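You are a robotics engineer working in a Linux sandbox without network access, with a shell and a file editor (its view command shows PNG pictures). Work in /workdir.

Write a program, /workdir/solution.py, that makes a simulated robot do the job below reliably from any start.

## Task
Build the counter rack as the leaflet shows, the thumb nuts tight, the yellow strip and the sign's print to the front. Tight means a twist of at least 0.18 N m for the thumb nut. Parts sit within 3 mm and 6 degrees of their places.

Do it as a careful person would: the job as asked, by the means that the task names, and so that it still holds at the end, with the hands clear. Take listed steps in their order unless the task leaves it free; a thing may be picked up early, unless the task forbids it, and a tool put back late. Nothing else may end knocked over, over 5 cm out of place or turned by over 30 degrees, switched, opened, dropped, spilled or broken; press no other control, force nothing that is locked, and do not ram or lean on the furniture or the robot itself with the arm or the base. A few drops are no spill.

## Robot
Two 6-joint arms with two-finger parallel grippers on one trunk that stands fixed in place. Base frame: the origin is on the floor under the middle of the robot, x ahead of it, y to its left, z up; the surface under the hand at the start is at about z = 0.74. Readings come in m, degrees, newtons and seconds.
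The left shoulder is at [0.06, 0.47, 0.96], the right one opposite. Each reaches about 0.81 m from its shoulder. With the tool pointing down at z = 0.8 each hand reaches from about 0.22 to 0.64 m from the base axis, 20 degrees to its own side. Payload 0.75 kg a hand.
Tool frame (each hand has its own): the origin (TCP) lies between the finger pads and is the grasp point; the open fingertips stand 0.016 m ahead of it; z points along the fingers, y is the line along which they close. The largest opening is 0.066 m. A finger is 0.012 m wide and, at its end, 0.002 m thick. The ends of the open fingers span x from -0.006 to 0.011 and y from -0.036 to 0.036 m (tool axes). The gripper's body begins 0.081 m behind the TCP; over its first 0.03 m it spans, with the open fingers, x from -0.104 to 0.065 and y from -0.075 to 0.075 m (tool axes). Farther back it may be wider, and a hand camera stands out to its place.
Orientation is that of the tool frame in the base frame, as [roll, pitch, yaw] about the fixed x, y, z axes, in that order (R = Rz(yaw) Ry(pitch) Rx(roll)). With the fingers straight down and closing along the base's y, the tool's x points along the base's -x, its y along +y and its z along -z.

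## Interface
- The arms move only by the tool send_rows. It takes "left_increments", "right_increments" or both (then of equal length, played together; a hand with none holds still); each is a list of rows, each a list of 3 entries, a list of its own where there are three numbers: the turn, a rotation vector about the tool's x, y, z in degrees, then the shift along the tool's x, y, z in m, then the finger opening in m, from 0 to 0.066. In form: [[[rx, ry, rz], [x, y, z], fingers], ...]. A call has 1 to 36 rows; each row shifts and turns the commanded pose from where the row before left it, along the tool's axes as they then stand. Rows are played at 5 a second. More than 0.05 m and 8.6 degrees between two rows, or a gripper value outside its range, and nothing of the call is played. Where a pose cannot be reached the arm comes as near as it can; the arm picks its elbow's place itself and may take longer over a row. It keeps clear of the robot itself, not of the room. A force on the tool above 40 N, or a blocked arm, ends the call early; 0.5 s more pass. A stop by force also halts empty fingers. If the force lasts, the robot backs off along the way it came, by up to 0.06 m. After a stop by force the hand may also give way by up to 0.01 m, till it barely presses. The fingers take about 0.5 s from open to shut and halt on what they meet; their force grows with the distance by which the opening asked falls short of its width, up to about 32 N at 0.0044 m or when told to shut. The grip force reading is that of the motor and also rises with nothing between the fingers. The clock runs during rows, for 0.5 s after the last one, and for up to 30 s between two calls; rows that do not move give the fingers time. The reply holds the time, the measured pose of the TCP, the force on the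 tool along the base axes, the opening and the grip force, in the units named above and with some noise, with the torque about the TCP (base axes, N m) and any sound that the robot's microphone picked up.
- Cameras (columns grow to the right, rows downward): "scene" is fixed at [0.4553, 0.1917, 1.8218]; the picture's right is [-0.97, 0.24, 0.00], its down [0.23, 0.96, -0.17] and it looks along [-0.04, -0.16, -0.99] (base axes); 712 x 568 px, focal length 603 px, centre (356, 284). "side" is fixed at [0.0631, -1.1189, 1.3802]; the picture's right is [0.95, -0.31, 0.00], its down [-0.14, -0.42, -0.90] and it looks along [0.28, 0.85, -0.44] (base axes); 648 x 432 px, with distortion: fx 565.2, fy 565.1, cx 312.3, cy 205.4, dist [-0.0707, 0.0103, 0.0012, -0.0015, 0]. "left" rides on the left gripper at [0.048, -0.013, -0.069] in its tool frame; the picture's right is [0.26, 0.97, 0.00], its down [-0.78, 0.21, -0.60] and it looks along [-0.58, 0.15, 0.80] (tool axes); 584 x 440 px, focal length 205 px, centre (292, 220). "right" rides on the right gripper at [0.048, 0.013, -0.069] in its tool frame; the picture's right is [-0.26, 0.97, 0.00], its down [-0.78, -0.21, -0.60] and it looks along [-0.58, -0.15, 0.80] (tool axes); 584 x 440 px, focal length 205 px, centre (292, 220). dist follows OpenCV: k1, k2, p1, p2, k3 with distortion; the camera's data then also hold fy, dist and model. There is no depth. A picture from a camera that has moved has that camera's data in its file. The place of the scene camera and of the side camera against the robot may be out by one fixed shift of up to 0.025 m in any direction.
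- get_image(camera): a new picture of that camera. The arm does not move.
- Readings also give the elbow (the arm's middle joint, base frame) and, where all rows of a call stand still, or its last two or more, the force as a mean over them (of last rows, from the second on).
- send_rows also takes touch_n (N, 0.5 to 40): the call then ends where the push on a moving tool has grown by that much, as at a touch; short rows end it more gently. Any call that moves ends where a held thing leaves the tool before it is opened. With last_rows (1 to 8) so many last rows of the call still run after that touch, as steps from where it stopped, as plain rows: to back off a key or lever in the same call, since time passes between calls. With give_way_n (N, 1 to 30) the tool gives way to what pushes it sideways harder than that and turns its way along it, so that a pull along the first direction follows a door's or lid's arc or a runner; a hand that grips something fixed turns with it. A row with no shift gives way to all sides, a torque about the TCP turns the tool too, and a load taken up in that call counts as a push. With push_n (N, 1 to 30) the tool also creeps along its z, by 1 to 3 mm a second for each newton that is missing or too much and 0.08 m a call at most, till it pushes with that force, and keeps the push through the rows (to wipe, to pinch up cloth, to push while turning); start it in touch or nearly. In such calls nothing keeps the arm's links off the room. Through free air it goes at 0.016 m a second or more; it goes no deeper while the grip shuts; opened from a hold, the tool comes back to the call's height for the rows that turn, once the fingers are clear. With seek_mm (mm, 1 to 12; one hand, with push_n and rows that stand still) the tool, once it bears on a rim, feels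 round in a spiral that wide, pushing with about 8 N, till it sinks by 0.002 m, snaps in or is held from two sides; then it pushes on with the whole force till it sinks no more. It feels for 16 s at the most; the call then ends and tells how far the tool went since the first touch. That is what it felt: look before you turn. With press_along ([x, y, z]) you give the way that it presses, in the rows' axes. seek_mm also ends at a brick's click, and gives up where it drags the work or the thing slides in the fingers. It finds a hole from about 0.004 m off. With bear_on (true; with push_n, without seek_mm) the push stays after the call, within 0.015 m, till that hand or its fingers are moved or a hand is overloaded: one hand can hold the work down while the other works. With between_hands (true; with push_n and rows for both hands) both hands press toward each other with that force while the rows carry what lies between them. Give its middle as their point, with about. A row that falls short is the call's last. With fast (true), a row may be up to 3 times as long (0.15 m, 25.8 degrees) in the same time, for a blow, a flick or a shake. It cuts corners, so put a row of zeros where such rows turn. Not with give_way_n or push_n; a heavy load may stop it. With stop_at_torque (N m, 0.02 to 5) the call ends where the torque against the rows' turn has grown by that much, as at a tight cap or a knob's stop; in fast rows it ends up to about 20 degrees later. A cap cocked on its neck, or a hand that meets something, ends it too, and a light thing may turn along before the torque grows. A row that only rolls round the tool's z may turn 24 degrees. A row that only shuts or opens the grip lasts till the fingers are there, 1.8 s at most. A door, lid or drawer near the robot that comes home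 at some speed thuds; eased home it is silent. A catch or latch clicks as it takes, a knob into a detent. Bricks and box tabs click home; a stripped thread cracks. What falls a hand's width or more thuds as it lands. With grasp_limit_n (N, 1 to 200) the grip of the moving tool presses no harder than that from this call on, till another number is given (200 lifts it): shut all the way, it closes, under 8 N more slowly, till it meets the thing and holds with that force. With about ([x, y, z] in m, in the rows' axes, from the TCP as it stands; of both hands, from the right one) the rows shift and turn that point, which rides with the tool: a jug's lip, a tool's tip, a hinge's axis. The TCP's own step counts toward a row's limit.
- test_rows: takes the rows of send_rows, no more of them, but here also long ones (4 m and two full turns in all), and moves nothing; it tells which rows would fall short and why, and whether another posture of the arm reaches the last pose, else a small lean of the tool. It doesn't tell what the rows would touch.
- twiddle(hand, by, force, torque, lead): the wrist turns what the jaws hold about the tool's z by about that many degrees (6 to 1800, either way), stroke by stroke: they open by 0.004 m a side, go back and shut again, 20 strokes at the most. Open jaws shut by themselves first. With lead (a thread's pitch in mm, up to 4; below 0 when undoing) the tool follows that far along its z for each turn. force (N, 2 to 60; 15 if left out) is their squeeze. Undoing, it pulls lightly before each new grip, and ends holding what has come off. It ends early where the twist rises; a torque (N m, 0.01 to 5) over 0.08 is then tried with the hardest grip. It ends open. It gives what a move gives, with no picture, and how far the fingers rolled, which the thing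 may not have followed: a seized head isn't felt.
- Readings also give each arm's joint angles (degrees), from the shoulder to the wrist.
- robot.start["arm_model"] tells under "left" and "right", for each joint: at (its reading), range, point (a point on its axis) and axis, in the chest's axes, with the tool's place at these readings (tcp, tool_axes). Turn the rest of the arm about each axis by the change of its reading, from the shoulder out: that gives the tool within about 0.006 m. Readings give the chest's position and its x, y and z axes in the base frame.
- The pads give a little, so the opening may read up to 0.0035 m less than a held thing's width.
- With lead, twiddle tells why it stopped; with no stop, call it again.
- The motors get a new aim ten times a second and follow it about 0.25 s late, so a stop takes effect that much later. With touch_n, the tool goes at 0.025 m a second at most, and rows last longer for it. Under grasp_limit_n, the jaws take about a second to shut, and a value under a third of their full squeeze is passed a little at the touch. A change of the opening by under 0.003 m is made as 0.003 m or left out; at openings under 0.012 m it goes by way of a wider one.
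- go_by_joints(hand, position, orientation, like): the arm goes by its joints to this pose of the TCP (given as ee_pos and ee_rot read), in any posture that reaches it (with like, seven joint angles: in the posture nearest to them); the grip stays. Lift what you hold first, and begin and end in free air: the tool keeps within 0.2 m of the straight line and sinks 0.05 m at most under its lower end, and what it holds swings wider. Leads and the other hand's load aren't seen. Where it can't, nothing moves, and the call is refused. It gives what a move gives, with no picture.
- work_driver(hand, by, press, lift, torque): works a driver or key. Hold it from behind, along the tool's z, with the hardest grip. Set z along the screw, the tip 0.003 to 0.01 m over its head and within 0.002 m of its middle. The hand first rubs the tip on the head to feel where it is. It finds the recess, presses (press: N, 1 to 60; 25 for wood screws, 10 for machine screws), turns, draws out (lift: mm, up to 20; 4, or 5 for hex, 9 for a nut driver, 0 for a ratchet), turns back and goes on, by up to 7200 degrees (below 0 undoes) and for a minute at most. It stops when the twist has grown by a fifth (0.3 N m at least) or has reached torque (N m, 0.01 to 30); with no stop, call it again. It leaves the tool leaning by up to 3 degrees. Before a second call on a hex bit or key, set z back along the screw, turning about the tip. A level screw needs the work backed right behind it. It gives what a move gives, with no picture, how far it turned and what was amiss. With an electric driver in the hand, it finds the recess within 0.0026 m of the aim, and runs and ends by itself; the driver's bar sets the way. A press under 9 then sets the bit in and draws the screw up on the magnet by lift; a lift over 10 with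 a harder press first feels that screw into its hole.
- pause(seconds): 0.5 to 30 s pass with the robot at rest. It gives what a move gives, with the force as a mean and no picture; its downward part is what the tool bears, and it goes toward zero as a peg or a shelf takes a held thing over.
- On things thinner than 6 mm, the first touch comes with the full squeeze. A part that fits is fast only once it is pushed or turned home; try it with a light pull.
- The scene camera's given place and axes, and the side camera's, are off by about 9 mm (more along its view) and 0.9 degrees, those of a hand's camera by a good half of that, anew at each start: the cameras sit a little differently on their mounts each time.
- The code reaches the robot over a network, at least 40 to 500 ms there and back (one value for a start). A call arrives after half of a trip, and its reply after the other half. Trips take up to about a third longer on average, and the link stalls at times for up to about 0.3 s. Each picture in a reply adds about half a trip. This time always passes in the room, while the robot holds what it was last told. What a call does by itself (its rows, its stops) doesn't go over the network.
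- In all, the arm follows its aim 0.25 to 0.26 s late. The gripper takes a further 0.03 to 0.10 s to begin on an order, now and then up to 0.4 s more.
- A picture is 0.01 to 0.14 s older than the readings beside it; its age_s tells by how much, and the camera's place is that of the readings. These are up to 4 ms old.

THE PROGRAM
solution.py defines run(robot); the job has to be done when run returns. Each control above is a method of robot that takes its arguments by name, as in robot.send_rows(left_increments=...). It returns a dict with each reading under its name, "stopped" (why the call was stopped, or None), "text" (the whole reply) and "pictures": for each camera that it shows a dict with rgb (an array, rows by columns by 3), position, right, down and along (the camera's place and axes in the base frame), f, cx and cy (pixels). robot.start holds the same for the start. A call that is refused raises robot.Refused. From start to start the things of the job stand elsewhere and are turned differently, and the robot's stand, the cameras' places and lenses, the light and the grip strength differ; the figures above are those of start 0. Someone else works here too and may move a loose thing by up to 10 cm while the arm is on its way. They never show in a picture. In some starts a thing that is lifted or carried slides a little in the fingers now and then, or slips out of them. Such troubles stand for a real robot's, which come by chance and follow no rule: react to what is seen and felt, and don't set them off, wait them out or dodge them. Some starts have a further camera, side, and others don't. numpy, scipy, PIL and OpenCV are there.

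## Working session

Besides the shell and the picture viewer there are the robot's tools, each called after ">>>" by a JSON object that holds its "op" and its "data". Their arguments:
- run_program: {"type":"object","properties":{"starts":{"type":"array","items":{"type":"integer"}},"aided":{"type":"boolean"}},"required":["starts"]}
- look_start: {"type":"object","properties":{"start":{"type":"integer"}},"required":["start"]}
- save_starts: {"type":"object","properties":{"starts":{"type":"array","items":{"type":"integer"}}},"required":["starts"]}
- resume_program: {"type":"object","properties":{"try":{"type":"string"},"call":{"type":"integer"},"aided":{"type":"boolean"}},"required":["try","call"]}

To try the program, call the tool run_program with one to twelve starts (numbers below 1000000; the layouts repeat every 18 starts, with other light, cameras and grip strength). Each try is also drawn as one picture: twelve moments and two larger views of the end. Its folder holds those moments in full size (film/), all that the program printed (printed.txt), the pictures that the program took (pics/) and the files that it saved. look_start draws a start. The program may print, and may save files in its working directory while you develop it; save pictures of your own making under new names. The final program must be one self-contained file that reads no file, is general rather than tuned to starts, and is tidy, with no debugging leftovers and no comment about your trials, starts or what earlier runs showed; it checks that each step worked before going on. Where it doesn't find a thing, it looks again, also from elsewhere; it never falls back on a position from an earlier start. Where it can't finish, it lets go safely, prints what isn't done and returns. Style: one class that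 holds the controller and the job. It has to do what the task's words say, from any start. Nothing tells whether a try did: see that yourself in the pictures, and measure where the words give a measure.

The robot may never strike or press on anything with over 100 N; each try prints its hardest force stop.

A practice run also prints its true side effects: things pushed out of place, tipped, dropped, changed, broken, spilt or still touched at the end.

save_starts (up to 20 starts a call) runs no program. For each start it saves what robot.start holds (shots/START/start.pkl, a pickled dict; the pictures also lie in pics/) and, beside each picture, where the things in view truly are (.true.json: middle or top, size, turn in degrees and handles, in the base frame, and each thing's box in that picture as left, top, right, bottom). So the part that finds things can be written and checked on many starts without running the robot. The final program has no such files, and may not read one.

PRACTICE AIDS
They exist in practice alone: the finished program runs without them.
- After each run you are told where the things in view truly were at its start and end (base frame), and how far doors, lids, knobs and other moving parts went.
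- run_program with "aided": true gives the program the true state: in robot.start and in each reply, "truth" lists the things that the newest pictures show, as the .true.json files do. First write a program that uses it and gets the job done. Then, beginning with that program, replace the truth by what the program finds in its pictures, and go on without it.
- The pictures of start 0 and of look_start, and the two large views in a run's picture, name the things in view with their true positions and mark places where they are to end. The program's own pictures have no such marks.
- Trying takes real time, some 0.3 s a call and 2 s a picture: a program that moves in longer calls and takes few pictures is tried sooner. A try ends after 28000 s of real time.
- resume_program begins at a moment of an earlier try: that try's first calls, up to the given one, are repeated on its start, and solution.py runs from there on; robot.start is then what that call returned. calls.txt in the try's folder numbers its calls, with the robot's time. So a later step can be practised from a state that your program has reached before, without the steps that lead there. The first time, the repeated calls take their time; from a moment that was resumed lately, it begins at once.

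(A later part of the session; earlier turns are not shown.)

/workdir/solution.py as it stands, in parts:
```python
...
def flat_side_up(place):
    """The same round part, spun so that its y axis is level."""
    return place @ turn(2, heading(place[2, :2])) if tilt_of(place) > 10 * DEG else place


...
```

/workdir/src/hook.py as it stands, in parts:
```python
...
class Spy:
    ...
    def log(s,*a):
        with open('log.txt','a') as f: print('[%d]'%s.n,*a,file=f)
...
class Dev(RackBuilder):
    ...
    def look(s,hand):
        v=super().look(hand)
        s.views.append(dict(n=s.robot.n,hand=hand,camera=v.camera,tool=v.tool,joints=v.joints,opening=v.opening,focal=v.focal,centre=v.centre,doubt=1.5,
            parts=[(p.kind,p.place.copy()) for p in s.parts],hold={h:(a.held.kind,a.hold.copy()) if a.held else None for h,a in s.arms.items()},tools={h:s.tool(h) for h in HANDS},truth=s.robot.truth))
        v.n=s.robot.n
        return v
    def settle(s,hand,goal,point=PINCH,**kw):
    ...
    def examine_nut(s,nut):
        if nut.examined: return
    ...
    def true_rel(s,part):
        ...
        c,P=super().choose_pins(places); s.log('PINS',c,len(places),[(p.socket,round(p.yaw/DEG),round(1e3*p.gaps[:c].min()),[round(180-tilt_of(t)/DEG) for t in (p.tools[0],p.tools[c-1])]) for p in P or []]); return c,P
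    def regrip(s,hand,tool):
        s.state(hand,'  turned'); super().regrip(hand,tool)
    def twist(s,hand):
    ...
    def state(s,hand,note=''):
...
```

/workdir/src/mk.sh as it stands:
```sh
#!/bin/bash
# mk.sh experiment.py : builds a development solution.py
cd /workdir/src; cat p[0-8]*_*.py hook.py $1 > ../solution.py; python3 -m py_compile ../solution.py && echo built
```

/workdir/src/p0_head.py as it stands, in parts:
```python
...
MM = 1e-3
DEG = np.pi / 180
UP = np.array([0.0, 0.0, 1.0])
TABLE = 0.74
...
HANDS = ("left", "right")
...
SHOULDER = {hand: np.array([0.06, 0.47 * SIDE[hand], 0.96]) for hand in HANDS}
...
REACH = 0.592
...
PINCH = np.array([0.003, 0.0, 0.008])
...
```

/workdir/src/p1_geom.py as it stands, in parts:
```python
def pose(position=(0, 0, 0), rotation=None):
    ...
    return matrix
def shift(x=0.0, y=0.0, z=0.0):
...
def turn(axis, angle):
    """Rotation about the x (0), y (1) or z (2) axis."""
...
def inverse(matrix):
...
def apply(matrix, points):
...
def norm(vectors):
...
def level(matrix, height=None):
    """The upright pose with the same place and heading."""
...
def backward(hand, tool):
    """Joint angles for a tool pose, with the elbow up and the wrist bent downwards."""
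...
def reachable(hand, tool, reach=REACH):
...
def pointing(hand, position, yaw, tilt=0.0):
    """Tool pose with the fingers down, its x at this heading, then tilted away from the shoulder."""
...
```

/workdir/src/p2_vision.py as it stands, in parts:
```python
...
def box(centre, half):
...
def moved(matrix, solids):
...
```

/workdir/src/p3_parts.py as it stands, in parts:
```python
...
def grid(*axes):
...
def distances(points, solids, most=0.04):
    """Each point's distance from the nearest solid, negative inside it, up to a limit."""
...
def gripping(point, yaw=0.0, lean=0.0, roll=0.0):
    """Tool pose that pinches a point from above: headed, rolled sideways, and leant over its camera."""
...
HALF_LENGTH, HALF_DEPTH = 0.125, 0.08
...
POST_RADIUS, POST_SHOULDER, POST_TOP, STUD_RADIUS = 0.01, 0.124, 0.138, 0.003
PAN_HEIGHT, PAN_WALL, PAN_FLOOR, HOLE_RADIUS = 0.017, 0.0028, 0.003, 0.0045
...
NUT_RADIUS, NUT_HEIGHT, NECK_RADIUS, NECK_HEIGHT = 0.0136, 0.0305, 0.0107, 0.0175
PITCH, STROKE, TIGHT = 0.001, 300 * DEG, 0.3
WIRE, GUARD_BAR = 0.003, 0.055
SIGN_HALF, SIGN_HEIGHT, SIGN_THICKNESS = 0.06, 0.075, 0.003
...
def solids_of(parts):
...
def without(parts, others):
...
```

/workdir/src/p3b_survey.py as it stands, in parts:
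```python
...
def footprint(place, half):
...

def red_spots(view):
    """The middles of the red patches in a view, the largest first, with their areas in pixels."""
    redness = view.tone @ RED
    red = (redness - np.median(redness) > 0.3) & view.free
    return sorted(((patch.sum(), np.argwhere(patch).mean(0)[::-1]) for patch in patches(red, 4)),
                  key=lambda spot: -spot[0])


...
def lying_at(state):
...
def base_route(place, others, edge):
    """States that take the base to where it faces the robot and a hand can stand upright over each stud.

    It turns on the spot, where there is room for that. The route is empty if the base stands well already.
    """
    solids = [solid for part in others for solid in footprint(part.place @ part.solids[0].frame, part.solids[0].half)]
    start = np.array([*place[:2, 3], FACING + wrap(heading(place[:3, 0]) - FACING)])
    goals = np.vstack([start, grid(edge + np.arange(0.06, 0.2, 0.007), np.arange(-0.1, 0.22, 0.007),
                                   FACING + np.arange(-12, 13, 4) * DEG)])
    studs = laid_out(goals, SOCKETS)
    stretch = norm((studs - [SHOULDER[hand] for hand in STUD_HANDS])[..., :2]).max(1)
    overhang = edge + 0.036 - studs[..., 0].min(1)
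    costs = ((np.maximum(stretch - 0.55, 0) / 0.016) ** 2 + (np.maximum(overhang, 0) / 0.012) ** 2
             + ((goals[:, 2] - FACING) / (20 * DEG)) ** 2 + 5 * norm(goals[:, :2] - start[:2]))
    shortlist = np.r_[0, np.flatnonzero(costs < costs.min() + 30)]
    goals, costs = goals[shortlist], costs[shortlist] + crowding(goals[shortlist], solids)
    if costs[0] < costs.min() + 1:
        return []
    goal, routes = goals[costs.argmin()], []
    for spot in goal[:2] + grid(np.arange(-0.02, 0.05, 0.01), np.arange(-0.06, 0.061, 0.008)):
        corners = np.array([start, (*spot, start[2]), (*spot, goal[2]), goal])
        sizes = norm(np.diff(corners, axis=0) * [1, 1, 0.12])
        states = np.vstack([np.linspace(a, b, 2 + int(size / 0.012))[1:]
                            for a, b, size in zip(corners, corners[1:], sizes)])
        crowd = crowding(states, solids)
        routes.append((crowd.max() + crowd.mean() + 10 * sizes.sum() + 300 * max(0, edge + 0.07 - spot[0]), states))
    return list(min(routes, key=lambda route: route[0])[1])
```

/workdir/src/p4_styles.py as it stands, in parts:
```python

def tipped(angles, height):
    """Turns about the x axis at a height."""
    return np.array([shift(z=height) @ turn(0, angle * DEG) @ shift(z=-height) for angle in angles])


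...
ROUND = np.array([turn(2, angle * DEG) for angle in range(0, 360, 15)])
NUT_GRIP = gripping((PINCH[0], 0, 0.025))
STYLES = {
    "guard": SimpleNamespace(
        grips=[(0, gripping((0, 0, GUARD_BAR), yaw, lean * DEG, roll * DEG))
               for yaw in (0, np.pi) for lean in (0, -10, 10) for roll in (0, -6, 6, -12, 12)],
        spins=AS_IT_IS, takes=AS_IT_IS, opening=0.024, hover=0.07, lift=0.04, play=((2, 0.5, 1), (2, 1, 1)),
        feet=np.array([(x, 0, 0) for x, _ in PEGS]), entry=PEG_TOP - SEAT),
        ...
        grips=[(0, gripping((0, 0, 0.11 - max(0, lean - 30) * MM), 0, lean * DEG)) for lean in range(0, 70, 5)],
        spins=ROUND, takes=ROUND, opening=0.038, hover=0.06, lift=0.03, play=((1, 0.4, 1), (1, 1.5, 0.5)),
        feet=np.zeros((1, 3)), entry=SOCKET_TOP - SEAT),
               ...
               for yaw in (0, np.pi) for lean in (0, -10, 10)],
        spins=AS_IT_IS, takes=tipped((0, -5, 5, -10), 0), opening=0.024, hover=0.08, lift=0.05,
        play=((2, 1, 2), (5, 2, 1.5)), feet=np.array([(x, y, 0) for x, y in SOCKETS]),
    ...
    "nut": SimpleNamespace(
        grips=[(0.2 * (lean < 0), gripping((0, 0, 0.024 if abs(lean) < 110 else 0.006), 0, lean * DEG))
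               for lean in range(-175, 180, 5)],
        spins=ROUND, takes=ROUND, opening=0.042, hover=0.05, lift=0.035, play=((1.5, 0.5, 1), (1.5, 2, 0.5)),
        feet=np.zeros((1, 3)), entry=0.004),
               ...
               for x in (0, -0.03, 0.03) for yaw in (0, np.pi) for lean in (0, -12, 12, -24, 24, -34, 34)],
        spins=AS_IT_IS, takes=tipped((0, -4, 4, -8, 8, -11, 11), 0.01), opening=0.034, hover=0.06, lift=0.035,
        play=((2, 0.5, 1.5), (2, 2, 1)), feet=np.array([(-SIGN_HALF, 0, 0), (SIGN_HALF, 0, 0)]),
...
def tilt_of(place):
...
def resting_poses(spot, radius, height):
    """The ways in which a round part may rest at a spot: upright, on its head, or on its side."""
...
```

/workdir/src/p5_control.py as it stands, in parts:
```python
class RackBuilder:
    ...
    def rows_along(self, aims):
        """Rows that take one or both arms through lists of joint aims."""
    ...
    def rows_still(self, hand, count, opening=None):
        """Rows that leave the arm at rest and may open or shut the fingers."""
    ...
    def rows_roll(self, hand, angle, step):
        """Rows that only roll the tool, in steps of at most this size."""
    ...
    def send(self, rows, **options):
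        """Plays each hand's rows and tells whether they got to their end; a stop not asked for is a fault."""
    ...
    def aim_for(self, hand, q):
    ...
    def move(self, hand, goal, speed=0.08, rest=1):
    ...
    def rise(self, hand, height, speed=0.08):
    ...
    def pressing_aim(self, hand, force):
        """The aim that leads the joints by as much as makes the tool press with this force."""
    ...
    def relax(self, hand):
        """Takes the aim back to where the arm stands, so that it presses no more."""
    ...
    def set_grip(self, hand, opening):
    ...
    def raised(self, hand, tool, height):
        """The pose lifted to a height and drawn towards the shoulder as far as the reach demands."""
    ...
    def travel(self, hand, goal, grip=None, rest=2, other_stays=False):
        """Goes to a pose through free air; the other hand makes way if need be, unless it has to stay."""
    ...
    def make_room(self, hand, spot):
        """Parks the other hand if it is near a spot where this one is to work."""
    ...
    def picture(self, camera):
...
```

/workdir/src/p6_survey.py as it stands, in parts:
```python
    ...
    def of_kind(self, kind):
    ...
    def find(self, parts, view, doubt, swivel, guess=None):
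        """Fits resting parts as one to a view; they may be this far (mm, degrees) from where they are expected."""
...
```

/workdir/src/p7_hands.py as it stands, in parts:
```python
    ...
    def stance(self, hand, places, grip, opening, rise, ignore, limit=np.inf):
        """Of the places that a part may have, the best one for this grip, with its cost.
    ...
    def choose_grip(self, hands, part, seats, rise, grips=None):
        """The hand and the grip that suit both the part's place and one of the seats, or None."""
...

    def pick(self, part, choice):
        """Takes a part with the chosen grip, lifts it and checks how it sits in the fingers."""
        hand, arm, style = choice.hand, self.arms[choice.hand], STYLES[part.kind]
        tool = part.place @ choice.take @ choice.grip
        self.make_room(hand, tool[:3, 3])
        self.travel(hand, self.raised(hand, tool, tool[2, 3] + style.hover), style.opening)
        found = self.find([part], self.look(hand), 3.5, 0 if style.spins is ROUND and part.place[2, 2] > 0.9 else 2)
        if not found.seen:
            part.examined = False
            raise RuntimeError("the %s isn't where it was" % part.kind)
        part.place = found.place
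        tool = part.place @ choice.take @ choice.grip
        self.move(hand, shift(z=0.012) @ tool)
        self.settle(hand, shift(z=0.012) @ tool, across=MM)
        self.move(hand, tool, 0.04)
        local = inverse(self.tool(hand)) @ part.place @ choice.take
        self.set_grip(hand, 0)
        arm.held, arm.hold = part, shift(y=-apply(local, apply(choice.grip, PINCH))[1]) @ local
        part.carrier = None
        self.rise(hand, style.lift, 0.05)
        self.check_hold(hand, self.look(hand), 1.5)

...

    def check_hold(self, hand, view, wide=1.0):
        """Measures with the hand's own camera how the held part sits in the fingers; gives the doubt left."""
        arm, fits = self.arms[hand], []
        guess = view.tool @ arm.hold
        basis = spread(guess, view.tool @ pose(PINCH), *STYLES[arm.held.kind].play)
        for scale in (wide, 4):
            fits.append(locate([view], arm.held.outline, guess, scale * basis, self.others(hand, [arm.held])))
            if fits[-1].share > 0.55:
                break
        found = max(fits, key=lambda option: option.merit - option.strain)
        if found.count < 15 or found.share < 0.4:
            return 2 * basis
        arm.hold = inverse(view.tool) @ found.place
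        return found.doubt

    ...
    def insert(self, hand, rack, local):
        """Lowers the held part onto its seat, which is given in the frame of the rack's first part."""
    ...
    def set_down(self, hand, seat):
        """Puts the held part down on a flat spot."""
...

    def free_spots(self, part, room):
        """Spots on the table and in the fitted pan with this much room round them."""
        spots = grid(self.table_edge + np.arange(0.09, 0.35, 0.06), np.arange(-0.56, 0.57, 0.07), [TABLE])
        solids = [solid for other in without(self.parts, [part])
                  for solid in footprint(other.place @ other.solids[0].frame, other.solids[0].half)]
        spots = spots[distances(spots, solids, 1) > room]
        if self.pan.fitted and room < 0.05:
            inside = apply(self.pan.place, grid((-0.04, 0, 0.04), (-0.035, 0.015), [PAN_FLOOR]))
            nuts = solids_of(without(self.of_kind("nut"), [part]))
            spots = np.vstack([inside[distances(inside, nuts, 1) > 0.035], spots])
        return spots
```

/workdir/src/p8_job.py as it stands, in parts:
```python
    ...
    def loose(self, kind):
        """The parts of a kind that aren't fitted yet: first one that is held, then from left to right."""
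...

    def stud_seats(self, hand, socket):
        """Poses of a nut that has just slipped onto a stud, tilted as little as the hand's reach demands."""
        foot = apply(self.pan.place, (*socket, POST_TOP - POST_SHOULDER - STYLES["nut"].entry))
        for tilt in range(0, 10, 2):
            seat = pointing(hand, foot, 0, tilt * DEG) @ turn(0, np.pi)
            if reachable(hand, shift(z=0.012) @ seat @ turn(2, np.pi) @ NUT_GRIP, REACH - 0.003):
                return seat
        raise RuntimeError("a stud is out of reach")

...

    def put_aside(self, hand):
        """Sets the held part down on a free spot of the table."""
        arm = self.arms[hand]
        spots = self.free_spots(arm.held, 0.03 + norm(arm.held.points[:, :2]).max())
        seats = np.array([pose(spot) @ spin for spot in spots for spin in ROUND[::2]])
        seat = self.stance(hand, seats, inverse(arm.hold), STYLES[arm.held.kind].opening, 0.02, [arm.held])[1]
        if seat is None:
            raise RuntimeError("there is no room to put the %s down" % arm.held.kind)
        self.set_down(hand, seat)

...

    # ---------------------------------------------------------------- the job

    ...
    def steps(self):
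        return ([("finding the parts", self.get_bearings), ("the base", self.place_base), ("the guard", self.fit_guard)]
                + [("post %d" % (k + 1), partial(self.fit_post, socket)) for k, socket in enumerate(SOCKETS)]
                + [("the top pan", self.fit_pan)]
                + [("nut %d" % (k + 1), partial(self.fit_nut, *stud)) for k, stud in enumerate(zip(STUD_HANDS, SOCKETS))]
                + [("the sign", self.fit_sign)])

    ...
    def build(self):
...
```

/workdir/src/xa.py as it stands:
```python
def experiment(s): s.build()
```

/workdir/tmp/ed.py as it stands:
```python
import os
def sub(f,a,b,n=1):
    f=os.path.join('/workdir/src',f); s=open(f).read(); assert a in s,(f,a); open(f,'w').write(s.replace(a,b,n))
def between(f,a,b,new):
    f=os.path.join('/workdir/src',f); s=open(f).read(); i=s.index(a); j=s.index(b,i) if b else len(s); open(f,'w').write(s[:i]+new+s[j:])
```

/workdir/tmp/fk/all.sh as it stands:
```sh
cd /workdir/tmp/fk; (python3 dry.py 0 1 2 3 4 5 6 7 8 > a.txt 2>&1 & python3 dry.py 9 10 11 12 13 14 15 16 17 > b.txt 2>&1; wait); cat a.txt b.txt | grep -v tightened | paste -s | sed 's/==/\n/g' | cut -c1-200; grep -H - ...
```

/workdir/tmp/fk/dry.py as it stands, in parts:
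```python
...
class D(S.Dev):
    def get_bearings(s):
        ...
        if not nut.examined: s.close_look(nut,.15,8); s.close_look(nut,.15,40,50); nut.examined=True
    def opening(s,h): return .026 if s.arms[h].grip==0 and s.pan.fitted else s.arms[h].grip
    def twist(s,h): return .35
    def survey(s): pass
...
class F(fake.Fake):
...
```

```bash
cd /workdir/tmp; cat > e.py <<'E'
from ed import *
# styles
sub('p4_styles.py','opening=0.024, hover=0.07','width=2 * WIRE, opening=0.024, hover=0.07')
sub('p4_styles.py','opening=0.038, hover=0.06','width=2 * POST_RADIUS, opening=0.038, hover=0.06')
sub('p4_styles.py','opening=0.024, hover=0.08','width=PAN_WALL, opening=0.024, hover=0.08')
sub('p4_styles.py','opening=0.042, hover=0.05, lift=0.035','width=2 * NUT_RADIUS, opening=0.042, hover=0.05, lift=0.014')
sub('p4_styles.py','opening=0.034, hover=0.06','width=SIGN_THICKNESS, opening=0.034, hover=0.06')
sub('p3b_survey.py','''def red_spots''','''def footprints(parts):
    """Tall boxes over the spots of the table that these parts take up."""
    boxes = []
    for part in parts:
        frame = level(part.place)
        points = apply(inverse(frame) @ part.place, part.points)
        low, high = points.min(0), points.max(0)
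        boxes += footprint(frame @ pose((low + high) / 2), (high - low) / 2)
    return boxes


def red_spots''')
sub('p3b_survey.py','''    solids = [solid for part in others for solid in footprint(part.place @ part.solids[0].frame, part.solids[0].half)]
''','''    solids = footprints(others)
''')
between('p7_hands.py','    def pick(self','    def check_hold','''    def reach_for(self, hand, part, grip):
        """Brings the open fingers round a part, after a look at it from just above."""
        style, tool = STYLES[part.kind], part.place @ grip
        self.make_room(hand, tool[:3, 3])
        self.travel(hand, self.raised(hand, tool, tool[2, 3] + style.hover), style.opening)
        found = self.find([part], self.look(hand), 3.5, 0 if style.spins is ROUND and part.place[2, 2] > 0.9 else 2)
        if not found.seen:
            self.forget(part)
            raise RuntimeError("the %s isn't where it was" % part.kind)
        part.place = found.place
        self.move(hand, shift(z=0.012) @ part.place @ grip)
        self.settle(hand, shift(z=0.012) @ part.place @ grip, across=MM)
        self.move(hand, part.place @ grip, 0.04)

    def check_grip(self, hand, part):
        if not 0.45 < self.opening(hand) / STYLES[part.kind].width < 1 + 0.005 / STYLES[part.kind].width:
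            self.arms[hand].held = None
            self.forget(part)
            raise RuntimeError("the fingers don't hold the %s" % part.kind)

    def pick(self, part, choice):
        """Takes a part with the chosen grip, lifts it and checks how it sits in the fingers."""
        hand, arm = choice.hand, self.arms[choice.hand]
        self.reach_for(hand, part, choice.take @ choice.grip)
        local = inverse(self.tool(hand)) @ part.place @ choice.take
        self.set_grip(hand, 0)
        self.check_grip(hand, part)
        arm.held, arm.hold = part, shift(y=-apply(local, apply(choice.grip, PINCH))[1]) @ local
        part.carrier = None
        self.rise(hand, STYLES[part.kind].lift, 0.05)
        self.check_grip(hand, part)
        self.check_hold(hand, self.look(hand), 1.5)

    def forget(self, part):
        """Notes that a part, and what it stood on, have to be looked for."""
        part.examined = (part.carrier or part).examined = False
        if part.kind == "nut":
            self.parts = without(self.parts, [part])

    def lose_part(self, hand):
        part, self.arms[hand].held = self.arms[hand].held, None
        if part is not None:
            self.forget(part)

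''')
between('p7_hands.py','    def free_spots',None,'''    def free_spots(self, part, room):
        """Spots on the table and in the fitted pan with this much room round them."""
        spots = grid(self.table_edge + np.arange(0.06, 0.35, 0.05), np.arange(-0.56, 0.57, 0.07), [TABLE])
        spots = spots[distances(spots, footprints(without(self.parts, [part])), 1) > room]
        if self.pan.fitted and room < 0.05:
            inside = apply(self.pan.place, grid((-0.04, -0.02, 0, 0.02, 0.04), (-0.05, -0.02), [PAN_FLOOR]))
            nuts = solids_of(without(self.of_kind("nut"), [part]))
            spots = np.vstack([inside[distances(inside, nuts, 1) > 0.035], spots])
        return spots
''')
between('p8_job.py','    def stud_seats','    def put_aside','''    def stud_seat(self, hand, socket):
        """The pose of a nut that has just slipped onto a stud, tilted as little as the hand's reach demands."""
        foot = apply(self.pan.place, (*socket, POST_TOP - POST_SHOULDER - STYLES["nut"].entry))
        for tilt in range(0, 10):
            seat = pointing(hand, foot, 0, tilt * DEG) @ turn(0, np.pi)
            if reachable(hand, shift(z=0.012) @ seat @ turn(2, np.pi) @ NUT_GRIP, REACH - 0.003):
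                return seat
        raise RuntimeError("a stud is out of reach")

    def handy(self, hands, nut, place, rack=()):
        """Whether one of these hands can take a nut at this place from straight above, even beside the rack."""
        style, self.reserved = STYLES["nut"], list(rack)
        costs = [self.stance(hand, place @ ROUND, NUT_GRIP, style.opening, style.lift, [nut], 0.6)[0] for hand in hands]
        self.reserved = []
        return tilt_of(place) < 8 * DEG and min(costs) < 0.6

    def move_nut(self, hands, nut, rack=()):
        """Stands a nut where it is handy for one of these hands, or else takes it a step towards that."""
        spots = self.free_spots(nut, 0.045)
        upright = [pose(spot) for spot in spots if distances(spot[None], rack)[0] > 0.03]
        lying = [place for spot in upright for place in resting_poses(spot[:3, 3], NUT_RADIUS, NUT_HEIGHT)[2:]]
        for seats in ([place for place in upright if self.handy(hands, nut, place, rack)],
                      lying if tilt_of(nut.place) > 120 * DEG else upright):
            choice = self.choose_grip(HANDS, nut, seats, 0.012)
            if choice:
                self.pick(nut, choice)
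                return self.set_down(choice.hand, choice.seat)
        raise RuntimeError("there is no grip for a nut")

    def sort_nuts(self):
        """Stands up the nuts that have fallen over, and takes those away that the rack would overshadow."""
        route = base_route(self.base.place, without(self.parts, [self.base] + self.of_kind("nut")), self.table_edge)
        rack = moved(lying_at(route[-1]) if route else self.base.place,
                     [box((0, 0, 0.08), (HALF_LENGTH + 0.01, HALF_DEPTH + 0.01, 0.08))])
        if self.holder("nut"):
            self.put_aside(self.holder("nut"))
        if len(self.of_kind("nut")) < 4:
            raise RuntimeError("a nut isn't found")
        for nut in self.of_kind("nut"):
            for _ in range(4):
                self.examine_nut(nut)
                if self.handy(HANDS, nut, nut.place, rack):
                    break
                self.move_nut(HANDS, nut, rack)

    def fetch_nut(self, hand, seat):
        """Gets an upright nut into a hand from above; rights it or hands it on by way of a free spot if need be."""
        holder = self.holder("nut")
        if holder == hand and tilt_of(self.arms[hand].hold @ NUT_GRIP) < 8 * DEG:
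            return None
        if holder:
            self.put_aside(holder)
        if not self.loose("nut"):
            raise RuntimeError("no nut is found")
        nut = min(self.loose("nut"), key=lambda part: norm(part.place[:3, 3] - SHOULDER[hand]))
        for _ in range(5):
            self.examine_nut(nut)
            choice = self.choose_grip([hand], nut, [seat], 0.01, [(0, NUT_GRIP)])
            if choice and tilt_of(nut.place) < 8 * DEG:
                return self.pick(nut, choice)
            self.move_nut([hand], nut)
        raise RuntimeError("the nut doesn't come to stand upright")

''')
between('p8_job.py','    def regrip','    # ---------------------------------------------------------------- the job','''    def regrip(self, hand, nut):
        """Lets go of the nut on its stud, rolls the wrist back, grips again and presses down lightly."""
        arm, goal = self.arms[hand], backward(hand, nut.place @ NUT_GRIP)
        arm.goal, arm.way = np.r_[goal[:5], arm.goal[5]], np.zeros(6)
        rows = self.rows_along({hand: [self.aim_for(hand, arm.goal)]})[hand] + self.rows_still(hand, 1)
        rows += self.rows_still(hand, 1, STYLES["nut"].opening)
        rows += self.rows_roll(hand, -STROKE / 2 - arm.goal[5], 23.5 * DEG) + self.rows_still(hand, 1)
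        rows += self.rows_still(hand, 2, 0)
        rows += self.rows_along({hand: [self.pressing_aim(hand, -4 * UP)]})[hand] + self.rows_still(hand, 1)
        self.send({hand: rows})
        self.check_grip(hand, nut)

    def twist(self, hand):
        return self.reading[hand + "_wrist_torque"] @ -self.tool(hand)[:3, 2]

    def draw_tight(self, hand):
        """Turns the gripped nut on in small steps; tells whether the twist has reached its due."""
        twist = 0
        for step in range(30):
            angle = (3 if twist > TIGHT - 0.1 else 6) * DEG
            self.send({hand: self.rows_roll(hand, angle, 3.1 * DEG) + self.rows_still(hand, 1)})
            twist = self.twist(hand)
            if twist > TIGHT or (step > 8 and twist < TIGHT / 2):
                break
        return twist > TIGHT

    def tighten(self, hand, nut):
        """Runs the nut down its stud stroke by stroke and tightens it."""
        floor = self.pan.place[2, 3] + PAN_FLOOR
        for _ in range(15):
            self.regrip(hand, nut)
            free = self.send({hand: self.rows_roll(hand, STROKE, 12 * DEG)}, stop_at_torque=0.1)
            nut.place = shift(z=-min(PITCH * STROKE / (2 * np.pi), nut.place[2, 3] - floor)) @ nut.place
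            if not free:
                self.regrip(hand, nut)
                if self.draw_tight(hand):
                    return
        self.forget(nut)
        raise RuntimeError("the nut turns without drawing tight")

    def fit_nut(self, hand, socket):
        """Puts a nut on a stud, unless one sits there from before, and screws it down."""
        arm, self.watched, seat = self.arms[hand], None, self.stud_seat(hand, socket)
        nut = next((part for part in self.loose("nut") if part is not arm.held
                    and norm((part.place - seat)[:2, 3]) < 0.008 and part.place[2, 3] > self.pan.place[2, 3]), None)
        if nut is None:
            self.fetch_nut(hand, seat)
        grip = NUT_GRIP if nut else inverse(arm.hold)
        seat = self.stance(hand, seat @ ROUND, grip, STYLES["nut"].opening, 0.008, [nut or arm.held])[1]
        if seat is None:
            raise RuntimeError("the nut can't be turned on its stud")
        if nut is None:
            self.make_room(hand, seat[:3, 3])
            self.insert(hand, [self.pan], inverse(self.pan.place) @ seat)
            nut, arm.held = arm.held, None
            nut.place = self.tool(hand) @ arm.hold
        else:
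            nut.place = pose(nut.place[:3, 3], seat[:3, :3])
            self.reach_for(hand, nut, grip)
        nut.place, nut.carrier = pose(nut.place[:3, 3], seat[:3, :3]), self.base
        self.tighten(hand, nut)
        self.relax(hand)
        self.set_grip(hand, STYLES["nut"].opening)
        self.rise(hand, 0.05)
        nut.place, nut.fitted = self.pan.place @ shift(*socket, PAN_FLOOR), True

''')
sub('p8_job.py','''        return ([("finding the parts", self.get_bearings), ("the base", self.place_base), ("the guard", self.fit_guard)]
''','''        return ([("finding the parts", self.get_bearings), ("sorting the nuts", self.sort_nuts),
                 ("the base", self.place_base), ("the guard", self.fit_guard)]
''')
sub('hook.py',"def regrip(s,hand,tool):\n        s.state(hand,'  turned'); super().regrip(hand,tool)","def regrip(s,hand,nut):\n        if s.robot.truth: s.picture(hand)\n        s.log('  regrip z',(s.tool(hand)[:3,3]-nut.place[:3,3]).round(4),'F',s.reading[hand+'_wrist_force'],'T',s.reading[hand+'_wrist_torque'][2],s.true_rel(nut)); super().regrip(hand,nut)")
sub('../tmp/fk/dry.py',"    def opening(s,h): return .026 if s.arms[h].grip==0 and s.pan.fitted else s.arms[h].grip\n","    def opening(s,h): return s.arms[h].grip\n    def check_grip(s,h,p): pass\n")
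E
python3 e.py && ../src/mk.sh xa.py && bash fk/all.sh; cd fk; for n in 0 14 17 11; do echo "-- $n"; grep -E "PICK nut|=====.*nut|SLID|FAULT" $n/log.txt | cut -c1-200; done;  python3 - <<'E'
import pickle
for n,name,kw,r in pickle.load(open('/workdir/runs/021_start4/calls.pkl','rb'))[:12]:
    if name=='send_rows': print(kw['right_increments'][0],r['right_wrist_torque'])
E
```

```text
built

 layout 0	sorting the nuts: there is no grip for a nut	calls 8 t 18 cpu 2	
 layout 1	The rack is built.	calls 502 t 1061 cpu 21	
 layout 2	The rack is built.	calls 521 t 1117 cpu 25	
 layout 3	The rack is built.	calls 502 t 1063 cpu 21	
 layout 4	The rack is built.	calls 506 t 1087 cpu 22	
 layout 5	The rack is built.	calls 502 t 1060 cpu 21	
 layout 6	The rack is built.	calls 503 t 1065 cpu 21	
 layout 7	The rack is built.	calls 503 t 1064 cpu 21	
 layout 8	The rack is built.	calls 522 t 1124 cpu 23	
 layout 9	The rack is built.	calls 488 t 1055 cpu 19	
 layout 10	The rack is built.	calls 503 t 1070 cpu 19	
 layout 11	sorting the nuts: there is no grip for a nut	calls 8 t 18 cpu 6	
 layout 12	The rack is built.	calls 503 t 1058 cpu 21	
 layout 13	The rack is built.	calls 503 t 1066 cpu 19	
 layout 14	The rack is built.	calls 501 t 1085 cpu 21	
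 layout 15	The rack is built.	calls 502 t 1058 cpu 21	
 layout 16	The rack is built.	calls 502 t 1058 cpu 22	
 layout 17	The rack is built.	calls 502 t 1067 cpu 20
0/log.txt:[8] FAULT there is no grip for a nut ['sort_nuts', 'move_nut']
11/log.txt:[8] FAULT there is no grip for a nut ['sort_nuts', 'move_nut']
-- 0
[4] ===== sorting the nuts t 9 cpu 1
[8] FAULT there is no grip for a nut ['sort_nuts', 'move_nut']
-- 14
[4] ===== sorting the nuts t 6 cpu 84
[8] PICK nut right cost 0.5 lean 0 0 [  48.   58.   49.   -0.   73. -117.] [-15.  22. 122.   0.  36.  -0.] to [ 0.39 -0.56  0.74]
[30] PICK nut right cost 0.7 lean 0 0 [  42.   45.   74.   -0.   60. -138.] [14. 43. 81.  0. 56. -1.] to [ 0.54 -0.35  0.74]
[52] PICK nut right cost 0.7 lean 0 0 [  37.   39.   86.   -0.   55. -143.] [ 43.  27. 112.   0.  41.  -2.] to [ 0.34 -0.21  0.74]
[74] PICK nut right cost 0.7 lean 0 0 [  31.   34.   95.   -0.   50. -149.] [-2. 50. 68.  0. 63. -2.] to [ 0.59 -0.49  0.74]
[111] SLID 13 True [0.354 0.096] -90
[256] ===== nut 1 t 455 cpu 99
[256] PICK nut right cost 0.4 lean 5 5 [ 43.  25. 117.   0.  33.  -2.] [66. 50. 39. -3. 87. 36.] to [0.304 0.056 0.881]
[277] PICK nut left cost 0.1 lean 0 0 [-59.  28.  78.   0.  74. -44.] [-39.  20.  90.  -0.  70.  21.] to [0.402 0.191 0.888]
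[320] ===== nut 2 t 623 cpu 102
[320] PICK nut right cost 0.4 lean 5 5 [14. 40. 86.  0. 48. -1.] [66. 50. 39. -3. 87. 36.] to [0.304 0.056 0.881]
[341] PICK nut left cost 0.1 lean 0 0 [-59.  28.  78.   0.  74. -44.] [-49.   8. 107.  -0.  65.  71.] to [0.306 0.191 0.888]
[384] ===== nut 3 t 788 cpu 104
[384] PICK nut right cost 0.3 lean 0 5 [-15.  22. 122.   0.  36.  -0.] [54. 48. 42. -0. 85. -6.] to [0.402 0.001 0.888]
[429] ===== nut 4 t 912 cpu 105
[429] PICK nut right cost 0.1 lean 0 0 [-2. 49. 69.  0. 62. -2.] [ 62.  39.  58.  -0.  83. -58.] to [0.306 0.001 0.888]
-- 17
[4] ===== sorting the nuts t 9 cpu 148
[8] PICK nut right cost 0.6 lean 0 0 [ 38.  37.  90.   0.  53. -52.] [-15.  22. 122.   0.  36.  -0.] to [ 0.39 -0.56  0.74]
[30] PICK nut right cost 0.7 lean 0 0 [  32.   34.   97.   -0.   49. -148.] [ 43.  27. 112.   0.  41.  -2.] to [ 0.34 -0.21  0.74]
[52] PICK nut right cost 0.7 lean 0 0 [  26.   30.  105.   -0.   46. -154.] [-2. 50. 68.  0. 63. -2.] to [ 0.59 -0.49  0.74]
[74] PICK nut right cost 0.7 lean 0 0 [  18.   27.  110.   -0.   43. -162.] [ -3.  33. 100.   0.  47.  -3.] to [ 0.49 -0.49  0.74]
[111] SLID 9 True [0.41  0.005] -90
[258] ===== nut 1 t 436 cpu 161
[258] PICK nut right cost 0.2 lean 0 0 [ 43.  27. 113.  -0.  40. 133.] [58. 48. 42.  0. 90. 43.] to [0.36   0.0049 0.881 ]
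[278] PICK nut left cost 0.1 lean 0 0 [-57.  45.  48.   0.  87. -57.] [-43.  42.  53.  -0.  86.  17.] to [0.458  0.0999 0.888 ]
[321] ===== nut 2 t 604 cpu 164
[321] PICK nut right cost 0.0 lean 0 0 [ -3.  33. 100.   0.  47.  -3.] [58. 48. 42.  0. 90. 43.] to [0.36   0.0049 0.881 ]
[342] PICK nut left cost 0.1 lean 0 0 [-57.  45.  48.   0.  87. -57.] [-51.  27.  79.  -0.  75.  69.] to [0.362  0.0999 0.888 ]
[385] ===== nut 3 t 769 cpu 166
[385] PICK nut right cost 0.1 lean 0 0 [-15.  22. 122.   0.  36.  -0.] [ 44.  44.  49.  -0.  87. -16.] to [ 0.458  -0.0901  0.888 ]
[430] ===== nut 4 t 893 cpu 166
[430] PICK nut right cost 0.1 lean 0 0 [-2. 49. 69.  0. 62. -2.] [ 52.  28.  76.  -0.  76. -68.] to [ 0.362  -0.0901  0.888 ]
-- 11
[4] ===== sorting the nuts t 9 cpu 38
[8] FAULT there is no grip for a nut ['sort_nuts', 'move_nut']Traceback (most recent call last):
  File "<stdin>", line 2, in <module>
FileNotFoundError: [Errno 2] No such file or directory: '/workdir/runs/021_start4/calls.pkl'
```

```bash
cd /workdir/tmp; python3 - <<'E'
from ed import *
sub('p8_job.py','''        costs = [self.stance(hand, place @ ROUND, NUT_GRIP, style.opening, style.lift, [nut], 0.6)[0] for hand in hands]
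''','''        gone = [nut] + self.loose("post")
        costs = [self.stance(hand, place @ ROUND, NUT_GRIP, style.opening, style.lift, gone, 0.8)[0] for hand in hands]
''')
sub('p8_job.py','min(costs) < 0.6','min(costs) < 0.8')
E
../src/mk.sh xa.py; cd fk; cat > t.py <<'E'
import sys; L=sys.argv[1:]; sys.argv=sys.argv[:1]
exec(open('dry.py').read())
from solution import *
for n in map(int,L):
    os.chdir(str(n)); s=D(F(n)); s.n0=n; s.get_bearings(); st=STYLES['nut']
    for nut in s.of_kind('nut'):
        print(n,nut.place[:3,3],round(tilt_of(nut.place)/DEG))
        if tilt_of(nut.place)<.1: continue
        spots=s.free_spots(nut,.045); up=np.concatenate([pose(p)@ROUND for p in spots]); ly=np.concatenate([q@ROUND[::6] for p in spots for q in resting_poses(p,NUT_RADIUS,NUT_HEIGHT)[2:]])
        takes=flat_side_up(nut.place)@ROUND
        for lean,(c,g) in zip(range(-175,180,5),st.grips):
            if lean%10==0:
                a=s.stance('right',takes,g,st.opening,st.lift,[nut])[0]
                if a<9: print('   lean',lean,'take %.1f'%a,'up %.1f'%s.stance('right',up,g,st.opening,.012,[nut])[0],'lying %.1f'%s.stance('right',ly,g,st.opening,.012,[nut])[0])
    os.chdir('..')
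E
python3 t.py 0 11
```

```text
built
0 [ 0.377  -0.1417  0.7612] 106
   lean -130 take 1.6 up inf lying 1.8
   lean -100 take 0.7 up inf lying 0.8
   lean -90 take 1.1 up inf lying 0.4
   lean -80 take 1.5 up inf lying 0.8
   lean 80 take 1.4 up inf lying 0.8
   lean 90 take 0.9 up inf lying 0.4
   lean 100 take 0.5 up inf lying 0.8
   lean 130 take 1.6 up inf lying 1.9
0 [ 0.398  -0.227   0.7498] 0
0 [ 0.398  -0.283   0.7498] 0
0 [ 0.359  -0.423   0.7702] 180
   lean -170 take 0.3 up inf lying inf
   lean -160 take 0.9 up inf lying inf
   lean -150 take 1.3 up inf lying inf
   lean -140 take 1.6 up inf lying inf
   lean -130 take 2.0 up inf lying 1.8
   lean -120 take 2.8 up inf lying 1.5
   lean 140 take 1.3 up inf lying 2.4
   lean 150 take 1.0 up inf lying inf
   lean 160 take 0.7 up inf lying inf
   lean 170 take 0.3 up inf lying inf
11 [ 0.465  -0.094   0.7702] 180
   lean -170 take 1.0 up inf lying inf
   lean -160 take 1.2 up inf lying inf
   lean 160 take 1.3 up inf lying inf
   lean 170 take 0.6 up inf lying inf
11 [ 0.456  -0.203   0.7498] 0
11 [ 0.446  -0.271   0.7498] 0
11 [ 0.45   -0.352   0.7498] 0
```

```bash
cd /workdir/tmp; cat > e.py <<'E'
from ed import *
between('p8_job.py','    def handy(self','    def sort_nuts','''    def handy(self, hands, nut, place, rack=(), lean=0):
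        """Whether one of these hands can take a nut at this place at this lean, even with the rack built."""
        style, gone, limit = STYLES["nut"], [nut] + self.loose("post") * (lean == 0), 0.8 if lean == 0 else 2.2
        self.reserved = list(rack)
        found = any(self.stance(hand, flat_side_up(place) @ ROUND, nut_grip(side * lean), style.opening, style.lift,
                                gone, limit)[1] is not None for hand in hands for side in {1, -1 if lean else 1})
        self.reserved = []
        return found

    def move_nut(self, hands, nut, rack=()):
        """Stands a nut where it is handy for one of these hands, or else takes it a step towards that."""
        spots = [spot for spot in self.free_spots(nut, 0.045) if distances(spot[None], rack)[0] > 0.03]
        for takers, attitude, lean in ((hands, 0, 0), (HANDS, 0, 0), (HANDS, 90, 45), (HANDS, 180, 135)):
            seats = [place for spot in spots for place in resting_poses(spot, NUT_RADIUS, NUT_HEIGHT)
                     if abs(tilt_of(place) - attitude * DEG) < DEG and self.handy(takers, nut, place, rack, lean)]
            choice = self.choose_grip(HANDS, nut, seats, 0.012)
            if choice:
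                self.pick(nut, choice)
                return self.set_down(choice.hand, choice.seat)
        raise RuntimeError("there is no grip for a nut")

''')
sub('p8_job.py','''            for _ in range(4):
                self.examine_nut(nut)
                if self.handy(HANDS, nut, nut.place, rack):''','''            for _ in range(5):
                self.examine_nut(nut)
                if tilt_of(nut.place) < 8 * DEG and self.handy(HANDS, nut, nut.place, rack):''')
sub('p4_styles.py','''        grips=[(0.2 * (lean < 0), gripping((0, 0, 0.024 if abs(lean) < 110 else 0.006), 0, lean * DEG))
               for lean in range(-175, 180, 5)],''','''        grips=[(0.2 * (lean < 0), nut_grip(lean)) for lean in range(-175, 181, 5)],''')
sub('p4_styles.py','''def tipped(''','''def nut_grip(lean):
    """The grip on a nut's head or, coming from its open end, on its neck; the lean is in degrees."""
    return gripping((0, 0, 0.024 if abs(lean) < 110 else 0.006), 0, lean * DEG)


def tipped(''')
E
python3 e.py && ../src/mk.sh xa.py && cd fk && python3 dry.py 0 11 14 17 | grep -v tight; for n in 0 14 17 11; do echo "-- $n"; grep -E "PICK nut|=====.*nut|SLID|FAULT" $n/log.txt | cut -c1-200 | head -12; done; ls /workdir/runs | tail -8;  python3 - <<'E'
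import pickle,glob
for n,name,kw,r in pickle.load(open(glob.glob('/workdir/runs/021*/calls.pkl')[0],'rb'))[:22]:
    if name=='send_rows': print(kw['right_increments'][0],r['right_wrist_torque'])
E
```

```text
built
== layout 0
The rack is built.
calls 503 t 1079 cpu 27
== layout 11
The rack is built.
calls 485 t 1033 cpu 33
== layout 14
The rack is built.
calls 447 t 983 cpu 16
== layout 17
nut 1: the nut doesn't come to stand upright
calls 291 t 484 cpu 18
-- 0
[4] ===== sorting the nuts t 9 cpu 1
[8] PICK nut right cost 1.3 lean 16 0 [ 52.  49.  73. -10.  71. -33.] [ -4.  24. 123.   0.  34.  26.] to [ 0.3768 -0.4824  0.7536]
[26] PICK nut right cost 3.7 lean 40 50 [-11.  46.  90.  12.  83.  13.] [ -10.   67.   46.   17.  114. -160.] to [ 0.49 -0.49  0.74]
[56] PICK nut right cost 4.6 lean 50 40 [  -4.   44.   98.   20.   86. -164.] [  7.  30. 129. -86.  36. -34.] to [ 0.4324 -0.5468  0.7536]
[74] PICK nut right cost 3.8 lean 40 50 [-25.  51.  79.  21.  85.  26.] [ -22.   57.   68.   18.  102. -161.] to [ 0.44 -0.56  0.74]
[111] SLID 5 True [0.402 0.012] -90
[258] ===== nut 1 t 450 cpu 22
[258] PICK nut right cost 0.1 lean 0 0 [ 35.  30. 104.   0.  46.  95.] [57. 44. 51.  0. 85. 42.] to [ 0.352 -0.008  0.881]
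[278] PICK nut left cost 0.1 lean 0 0 [-59.  47.  44.   0.  89. -44.] [-43.  39.  58.  -0.  83.  17.] to [0.45  0.107 0.888]
[322] ===== nut 2 t 618 cpu 24
[322] PICK nut right cost 0.0 lean 0 0 [ 29.  26. 111.   0.  43.  -1.] [57. 44. 51.  0. 85. 42.] to [ 0.352 -0.008  0.881]
[342] PICK nut left cost 0.1 lean 0 0 [-59.  47.  44.   0.  89. -44.] [-51.  25.  82.  -0.  73.  69.] to [0.354 0.107 0.888]
-- 14
[4] ===== sorting the nuts t 6 cpu 61
[8] PICK nut right cost 0.5 lean 0 0 [  48.   58.   49.   -0.   73. -117.] [-15.  22. 122.   0.  36.  -0.] to [ 0.39 -0.56  0.74]
[57] SLID 13 True [0.354 0.096] -90
[202] ===== nut 1 t 354 cpu 70
[202] PICK nut right cost 0.6 lean 5 5 [ 43.  46.  72.  -5.  63. 106.] [66. 50. 39. -3. 87. 36.] to [0.304 0.056 0.881]
[223] PICK nut left cost 0.1 lean 0 0 [-59.  28.  78.   0.  74. -44.] [-39.  20.  90.  -0.  70.  21.] to [0.402 0.191 0.888]
[266] ===== nut 2 t 523 cpu 73
[266] PICK nut right cost 0.4 lean 5 5 [36. 37. 90.  1. 48. -9.] [66. 50. 39. -3. 87. 36.] to [0.304 0.056 0.881]
[287] PICK nut left cost 0.1 lean 0 0 [-59.  28.  78.   0.  74. -44.] [-49.   8. 107.  -0.  65.  71.] to [0.306 0.191 0.888]
[330] ===== nut 3 t 687 cpu 75
[330] PICK nut right cost 0.3 lean 0 5 [-15.  22. 122.   0.  36.  -0.] [54. 48. 42. -0. 85. -6.] to [0.402 0.001 0.888]
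[375] ===== nut 4 t 812 cpu 75
-- 17
[4] ===== sorting the nuts t 9 cpu 77
[8] PICK nut right cost 0.6 lean 0 0 [ 38.  37.  90.   0.  53. -52.] [-15.  22. 122.   0.  36.  -0.] to [ 0.39 -0.56  0.74]
[57] SLID 9 True [0.41  0.005] -90
[204] ===== nut 1 t 334 cpu 84
[204] PICK nut right cost 0.1 lean 0 0 [32. 34. 96.  0. 50. 92.] [56. 43. 52.  0. 85. 41.] to [ 0.36   -0.0151  0.881 ]
[223] PICK nut right cost 0.0 lean 0 0 [56. 43. 52.  0. 85. 41.] [56. 43. 52.  0. 85. 41.] to [ 0.36   -0.0151  0.881 ]
[241] PICK nut right cost 0.0 lean 0 0 [56. 43. 52.  0. 85. 41.] [56. 43. 52.  0. 85. 41.] to [ 0.36   -0.0151  0.881 ]
[259] PICK nut right cost 0.0 lean 0 0 [56. 43. 52.  0. 85. 41.] [56. 43. 52.  0. 85. 41.] to [ 0.36   -0.0151  0.881 ]
[277] PICK nut right cost 0.0 lean 0 0 [56. 43. 52.  0. 85. 41.] [56. 43. 52.  0. 85. 41.] to [ 0.36   -0.0151  0.881 ]
[291] FAULT the nut doesn't come to stand upright ['fit_nut', 'fetch_nut']
-- 11
[4] ===== sorting the nuts t 9 cpu 28
[8] PICK nut right cost 0.3 lean 0 0 [ 43.  54.  59.  -0.  67. -62.] [-15.  22. 122.   0.  36.  -0.] to [ 0.39   -0.56    0.7705]
[26] PICK nut right cost 4.4 lean 40 50 [-15.  46.  87.  -0.  87.  -0.] [  9.  37. 119. -89.  46. 148.] to [ 0.4824 -0.5468  0.7536]
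[44] PICK nut right cost 3.8 lean 40 50 [-23.  59.  61.  23.  93.  31.] [ -10.   67.   46.   17.  114. -160.] to [ 0.49 -0.49  0.74]
[93] SLID 6 True [0.403 0.012] -90
[241] ===== nut 1 t 408 cpu 54
[241] PICK nut right cost 0.1 lean 0 0 [ 34.  39.  87.   0.  54. 109.] [57. 44. 51.  0. 86. 42.] to [ 0.353 -0.008  0.881]
[260] PICK nut left cost 0.1 lean 0 0 [-58.  47.  44.   0.  89. -43.] [-43.  39.  57.  -0.  83.  17.] to [0.451 0.107 0.888]
[304] ===== nut 2 t 572 cpu 56
[304] PICK nut right cost 0.0 lean 0 0 [27. 33. 99.  0. 49. -3.] [57. 44. 51.  0. 86. 42.] to [ 0.353 -0.008  0.881]
[324] PICK nut left cost 0.1 lean 0 0 [-58.  47.  44.   0.  89. -43.] [-51.  25.  82.  -0.  73.  69.] to [0.355 0.107 0.888]
[368] ===== nut 3 t 736 cpu 59
014_start4
015_start4
016_start4
017_start4
018_start4
019_start4
020_start4
021_start2Traceback (most recent call last):
  File "<stdin>", line 2, in <module>
IndexError: list index out of range
```

```bash
cd /workdir/tmp; python3 - <<'E'
from ed import *
sub('p8_job.py','''        found = any(self.stance(hand, flat_side_up(place) @ ROUND, nut_grip(side * lean), style.opening, style.lift,
                                gone, limit)[1] is not None for hand in hands for side in {1, -1 if lean else 1})''','''        found = any(self.stance(hand, flat_side_up(place) @ ROUND, nut_grip(side * lean), style.opening, 0.045, gone,
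                                limit)[1] is not None for hand in hands for side in {1, -1 if lean else 1})''')
E
../src/mk.sh xa.py; cd fk; cat > t.py <<'E'
import sys; L=sys.argv[1:]; sys.argv=sys.argv[:1]
exec(open('dry.py').read())
from solution import *
class D2(D):
    def choose_grip(s,hands,part,seats,*a):
        c=super().choose_grip(hands,part,seats,*a)
        if s.pan.fitted and part.kind=='nut': print(hands,part.place[:3,3],[p[:2,3].round(3).tolist() for p in seats if p[2,3]>.8],len(seats),c and (c.hand,c.cost))
        return c
for n in map(int,L):
    os.chdir(str(n)); d=D2(F(n)); d.n0=n
    try: d.build()
    except KeyboardInterrupt: pass
    os.chdir('..')
E
python3 t.py 17 | head -5 | cut -c1-250;  python3 - <<'E'
import pickle,glob
for f in glob.glob('/workdir/runs/0[12][09]_*/calls.pkl'):
  print(f,[(kw['right_increments'][0][0][2],r['right_wrist_torque'][2]) for n,name,kw,r in pickle.load(open(f,'rb')) if name=='send_rows' and 'right_increments' in kw][-16:])
E
```

```text
built
['left'] [ 0.438  -0.234   0.7498] [[0.458, 0.1]] 1 None
('left', 'right') [ 0.438  -0.234   0.7498] [[0.36, 0.045], [0.39, 0.045], [0.36, 0.025], [0.39, 0.025], [0.36, 0.005]] 33 ('right', np.float64(0.09441242860891175))
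['left'] [0.36   0.0049 0.881 ] [[0.458, 0.1]] 1 ('left', np.float64(0.08463582004932142))
['left'] [ 0.437  -0.29    0.7498] [[0.362, 0.1]] 1 None
('left', 'right') [ 0.437  -0.29    0.7498] [[0.36, 0.045], [0.39, 0.045], [0.36, 0.025], [0.39, 0.025], [0.36, 0.005]] 33 ('right', np.float64(0.02019850028943263))
/workdir/runs/010_start4/calls.pkl []
/workdir/runs/020_start4/calls.pkl [(0.0, 0.01), (3.0, 0.4), (3.0, 0.46), (3.0, 0.53), (3.0, 0.56), (3.0, 0.45), (3.0, 0.51), (3.0, 0.44), (3.0, 0.46), (3.0, 0.55), (3.0, 0.57), (3.0, 0.36), (3.0, 0.42), (3.0, 0.26), (3.0, 0.29), (0.0, 0.01)]
/workdir/runs/019_start4/calls.pkl [(0.0, 0.03), (0.0, -0.02), (12.0, 0.06), (0.18, 0.05), (0.0, -0.02), (0.0, -0.01), (-0.07, -0.02), (12.0, -0.2), (1.0, 0.09), (1.0, 0.18), (1.0, 0.23), (1.0, 0.23), (1.0, 0.21), (1.0, 0.34), (1.0, 0.39), (1.0, 0.44)]
```

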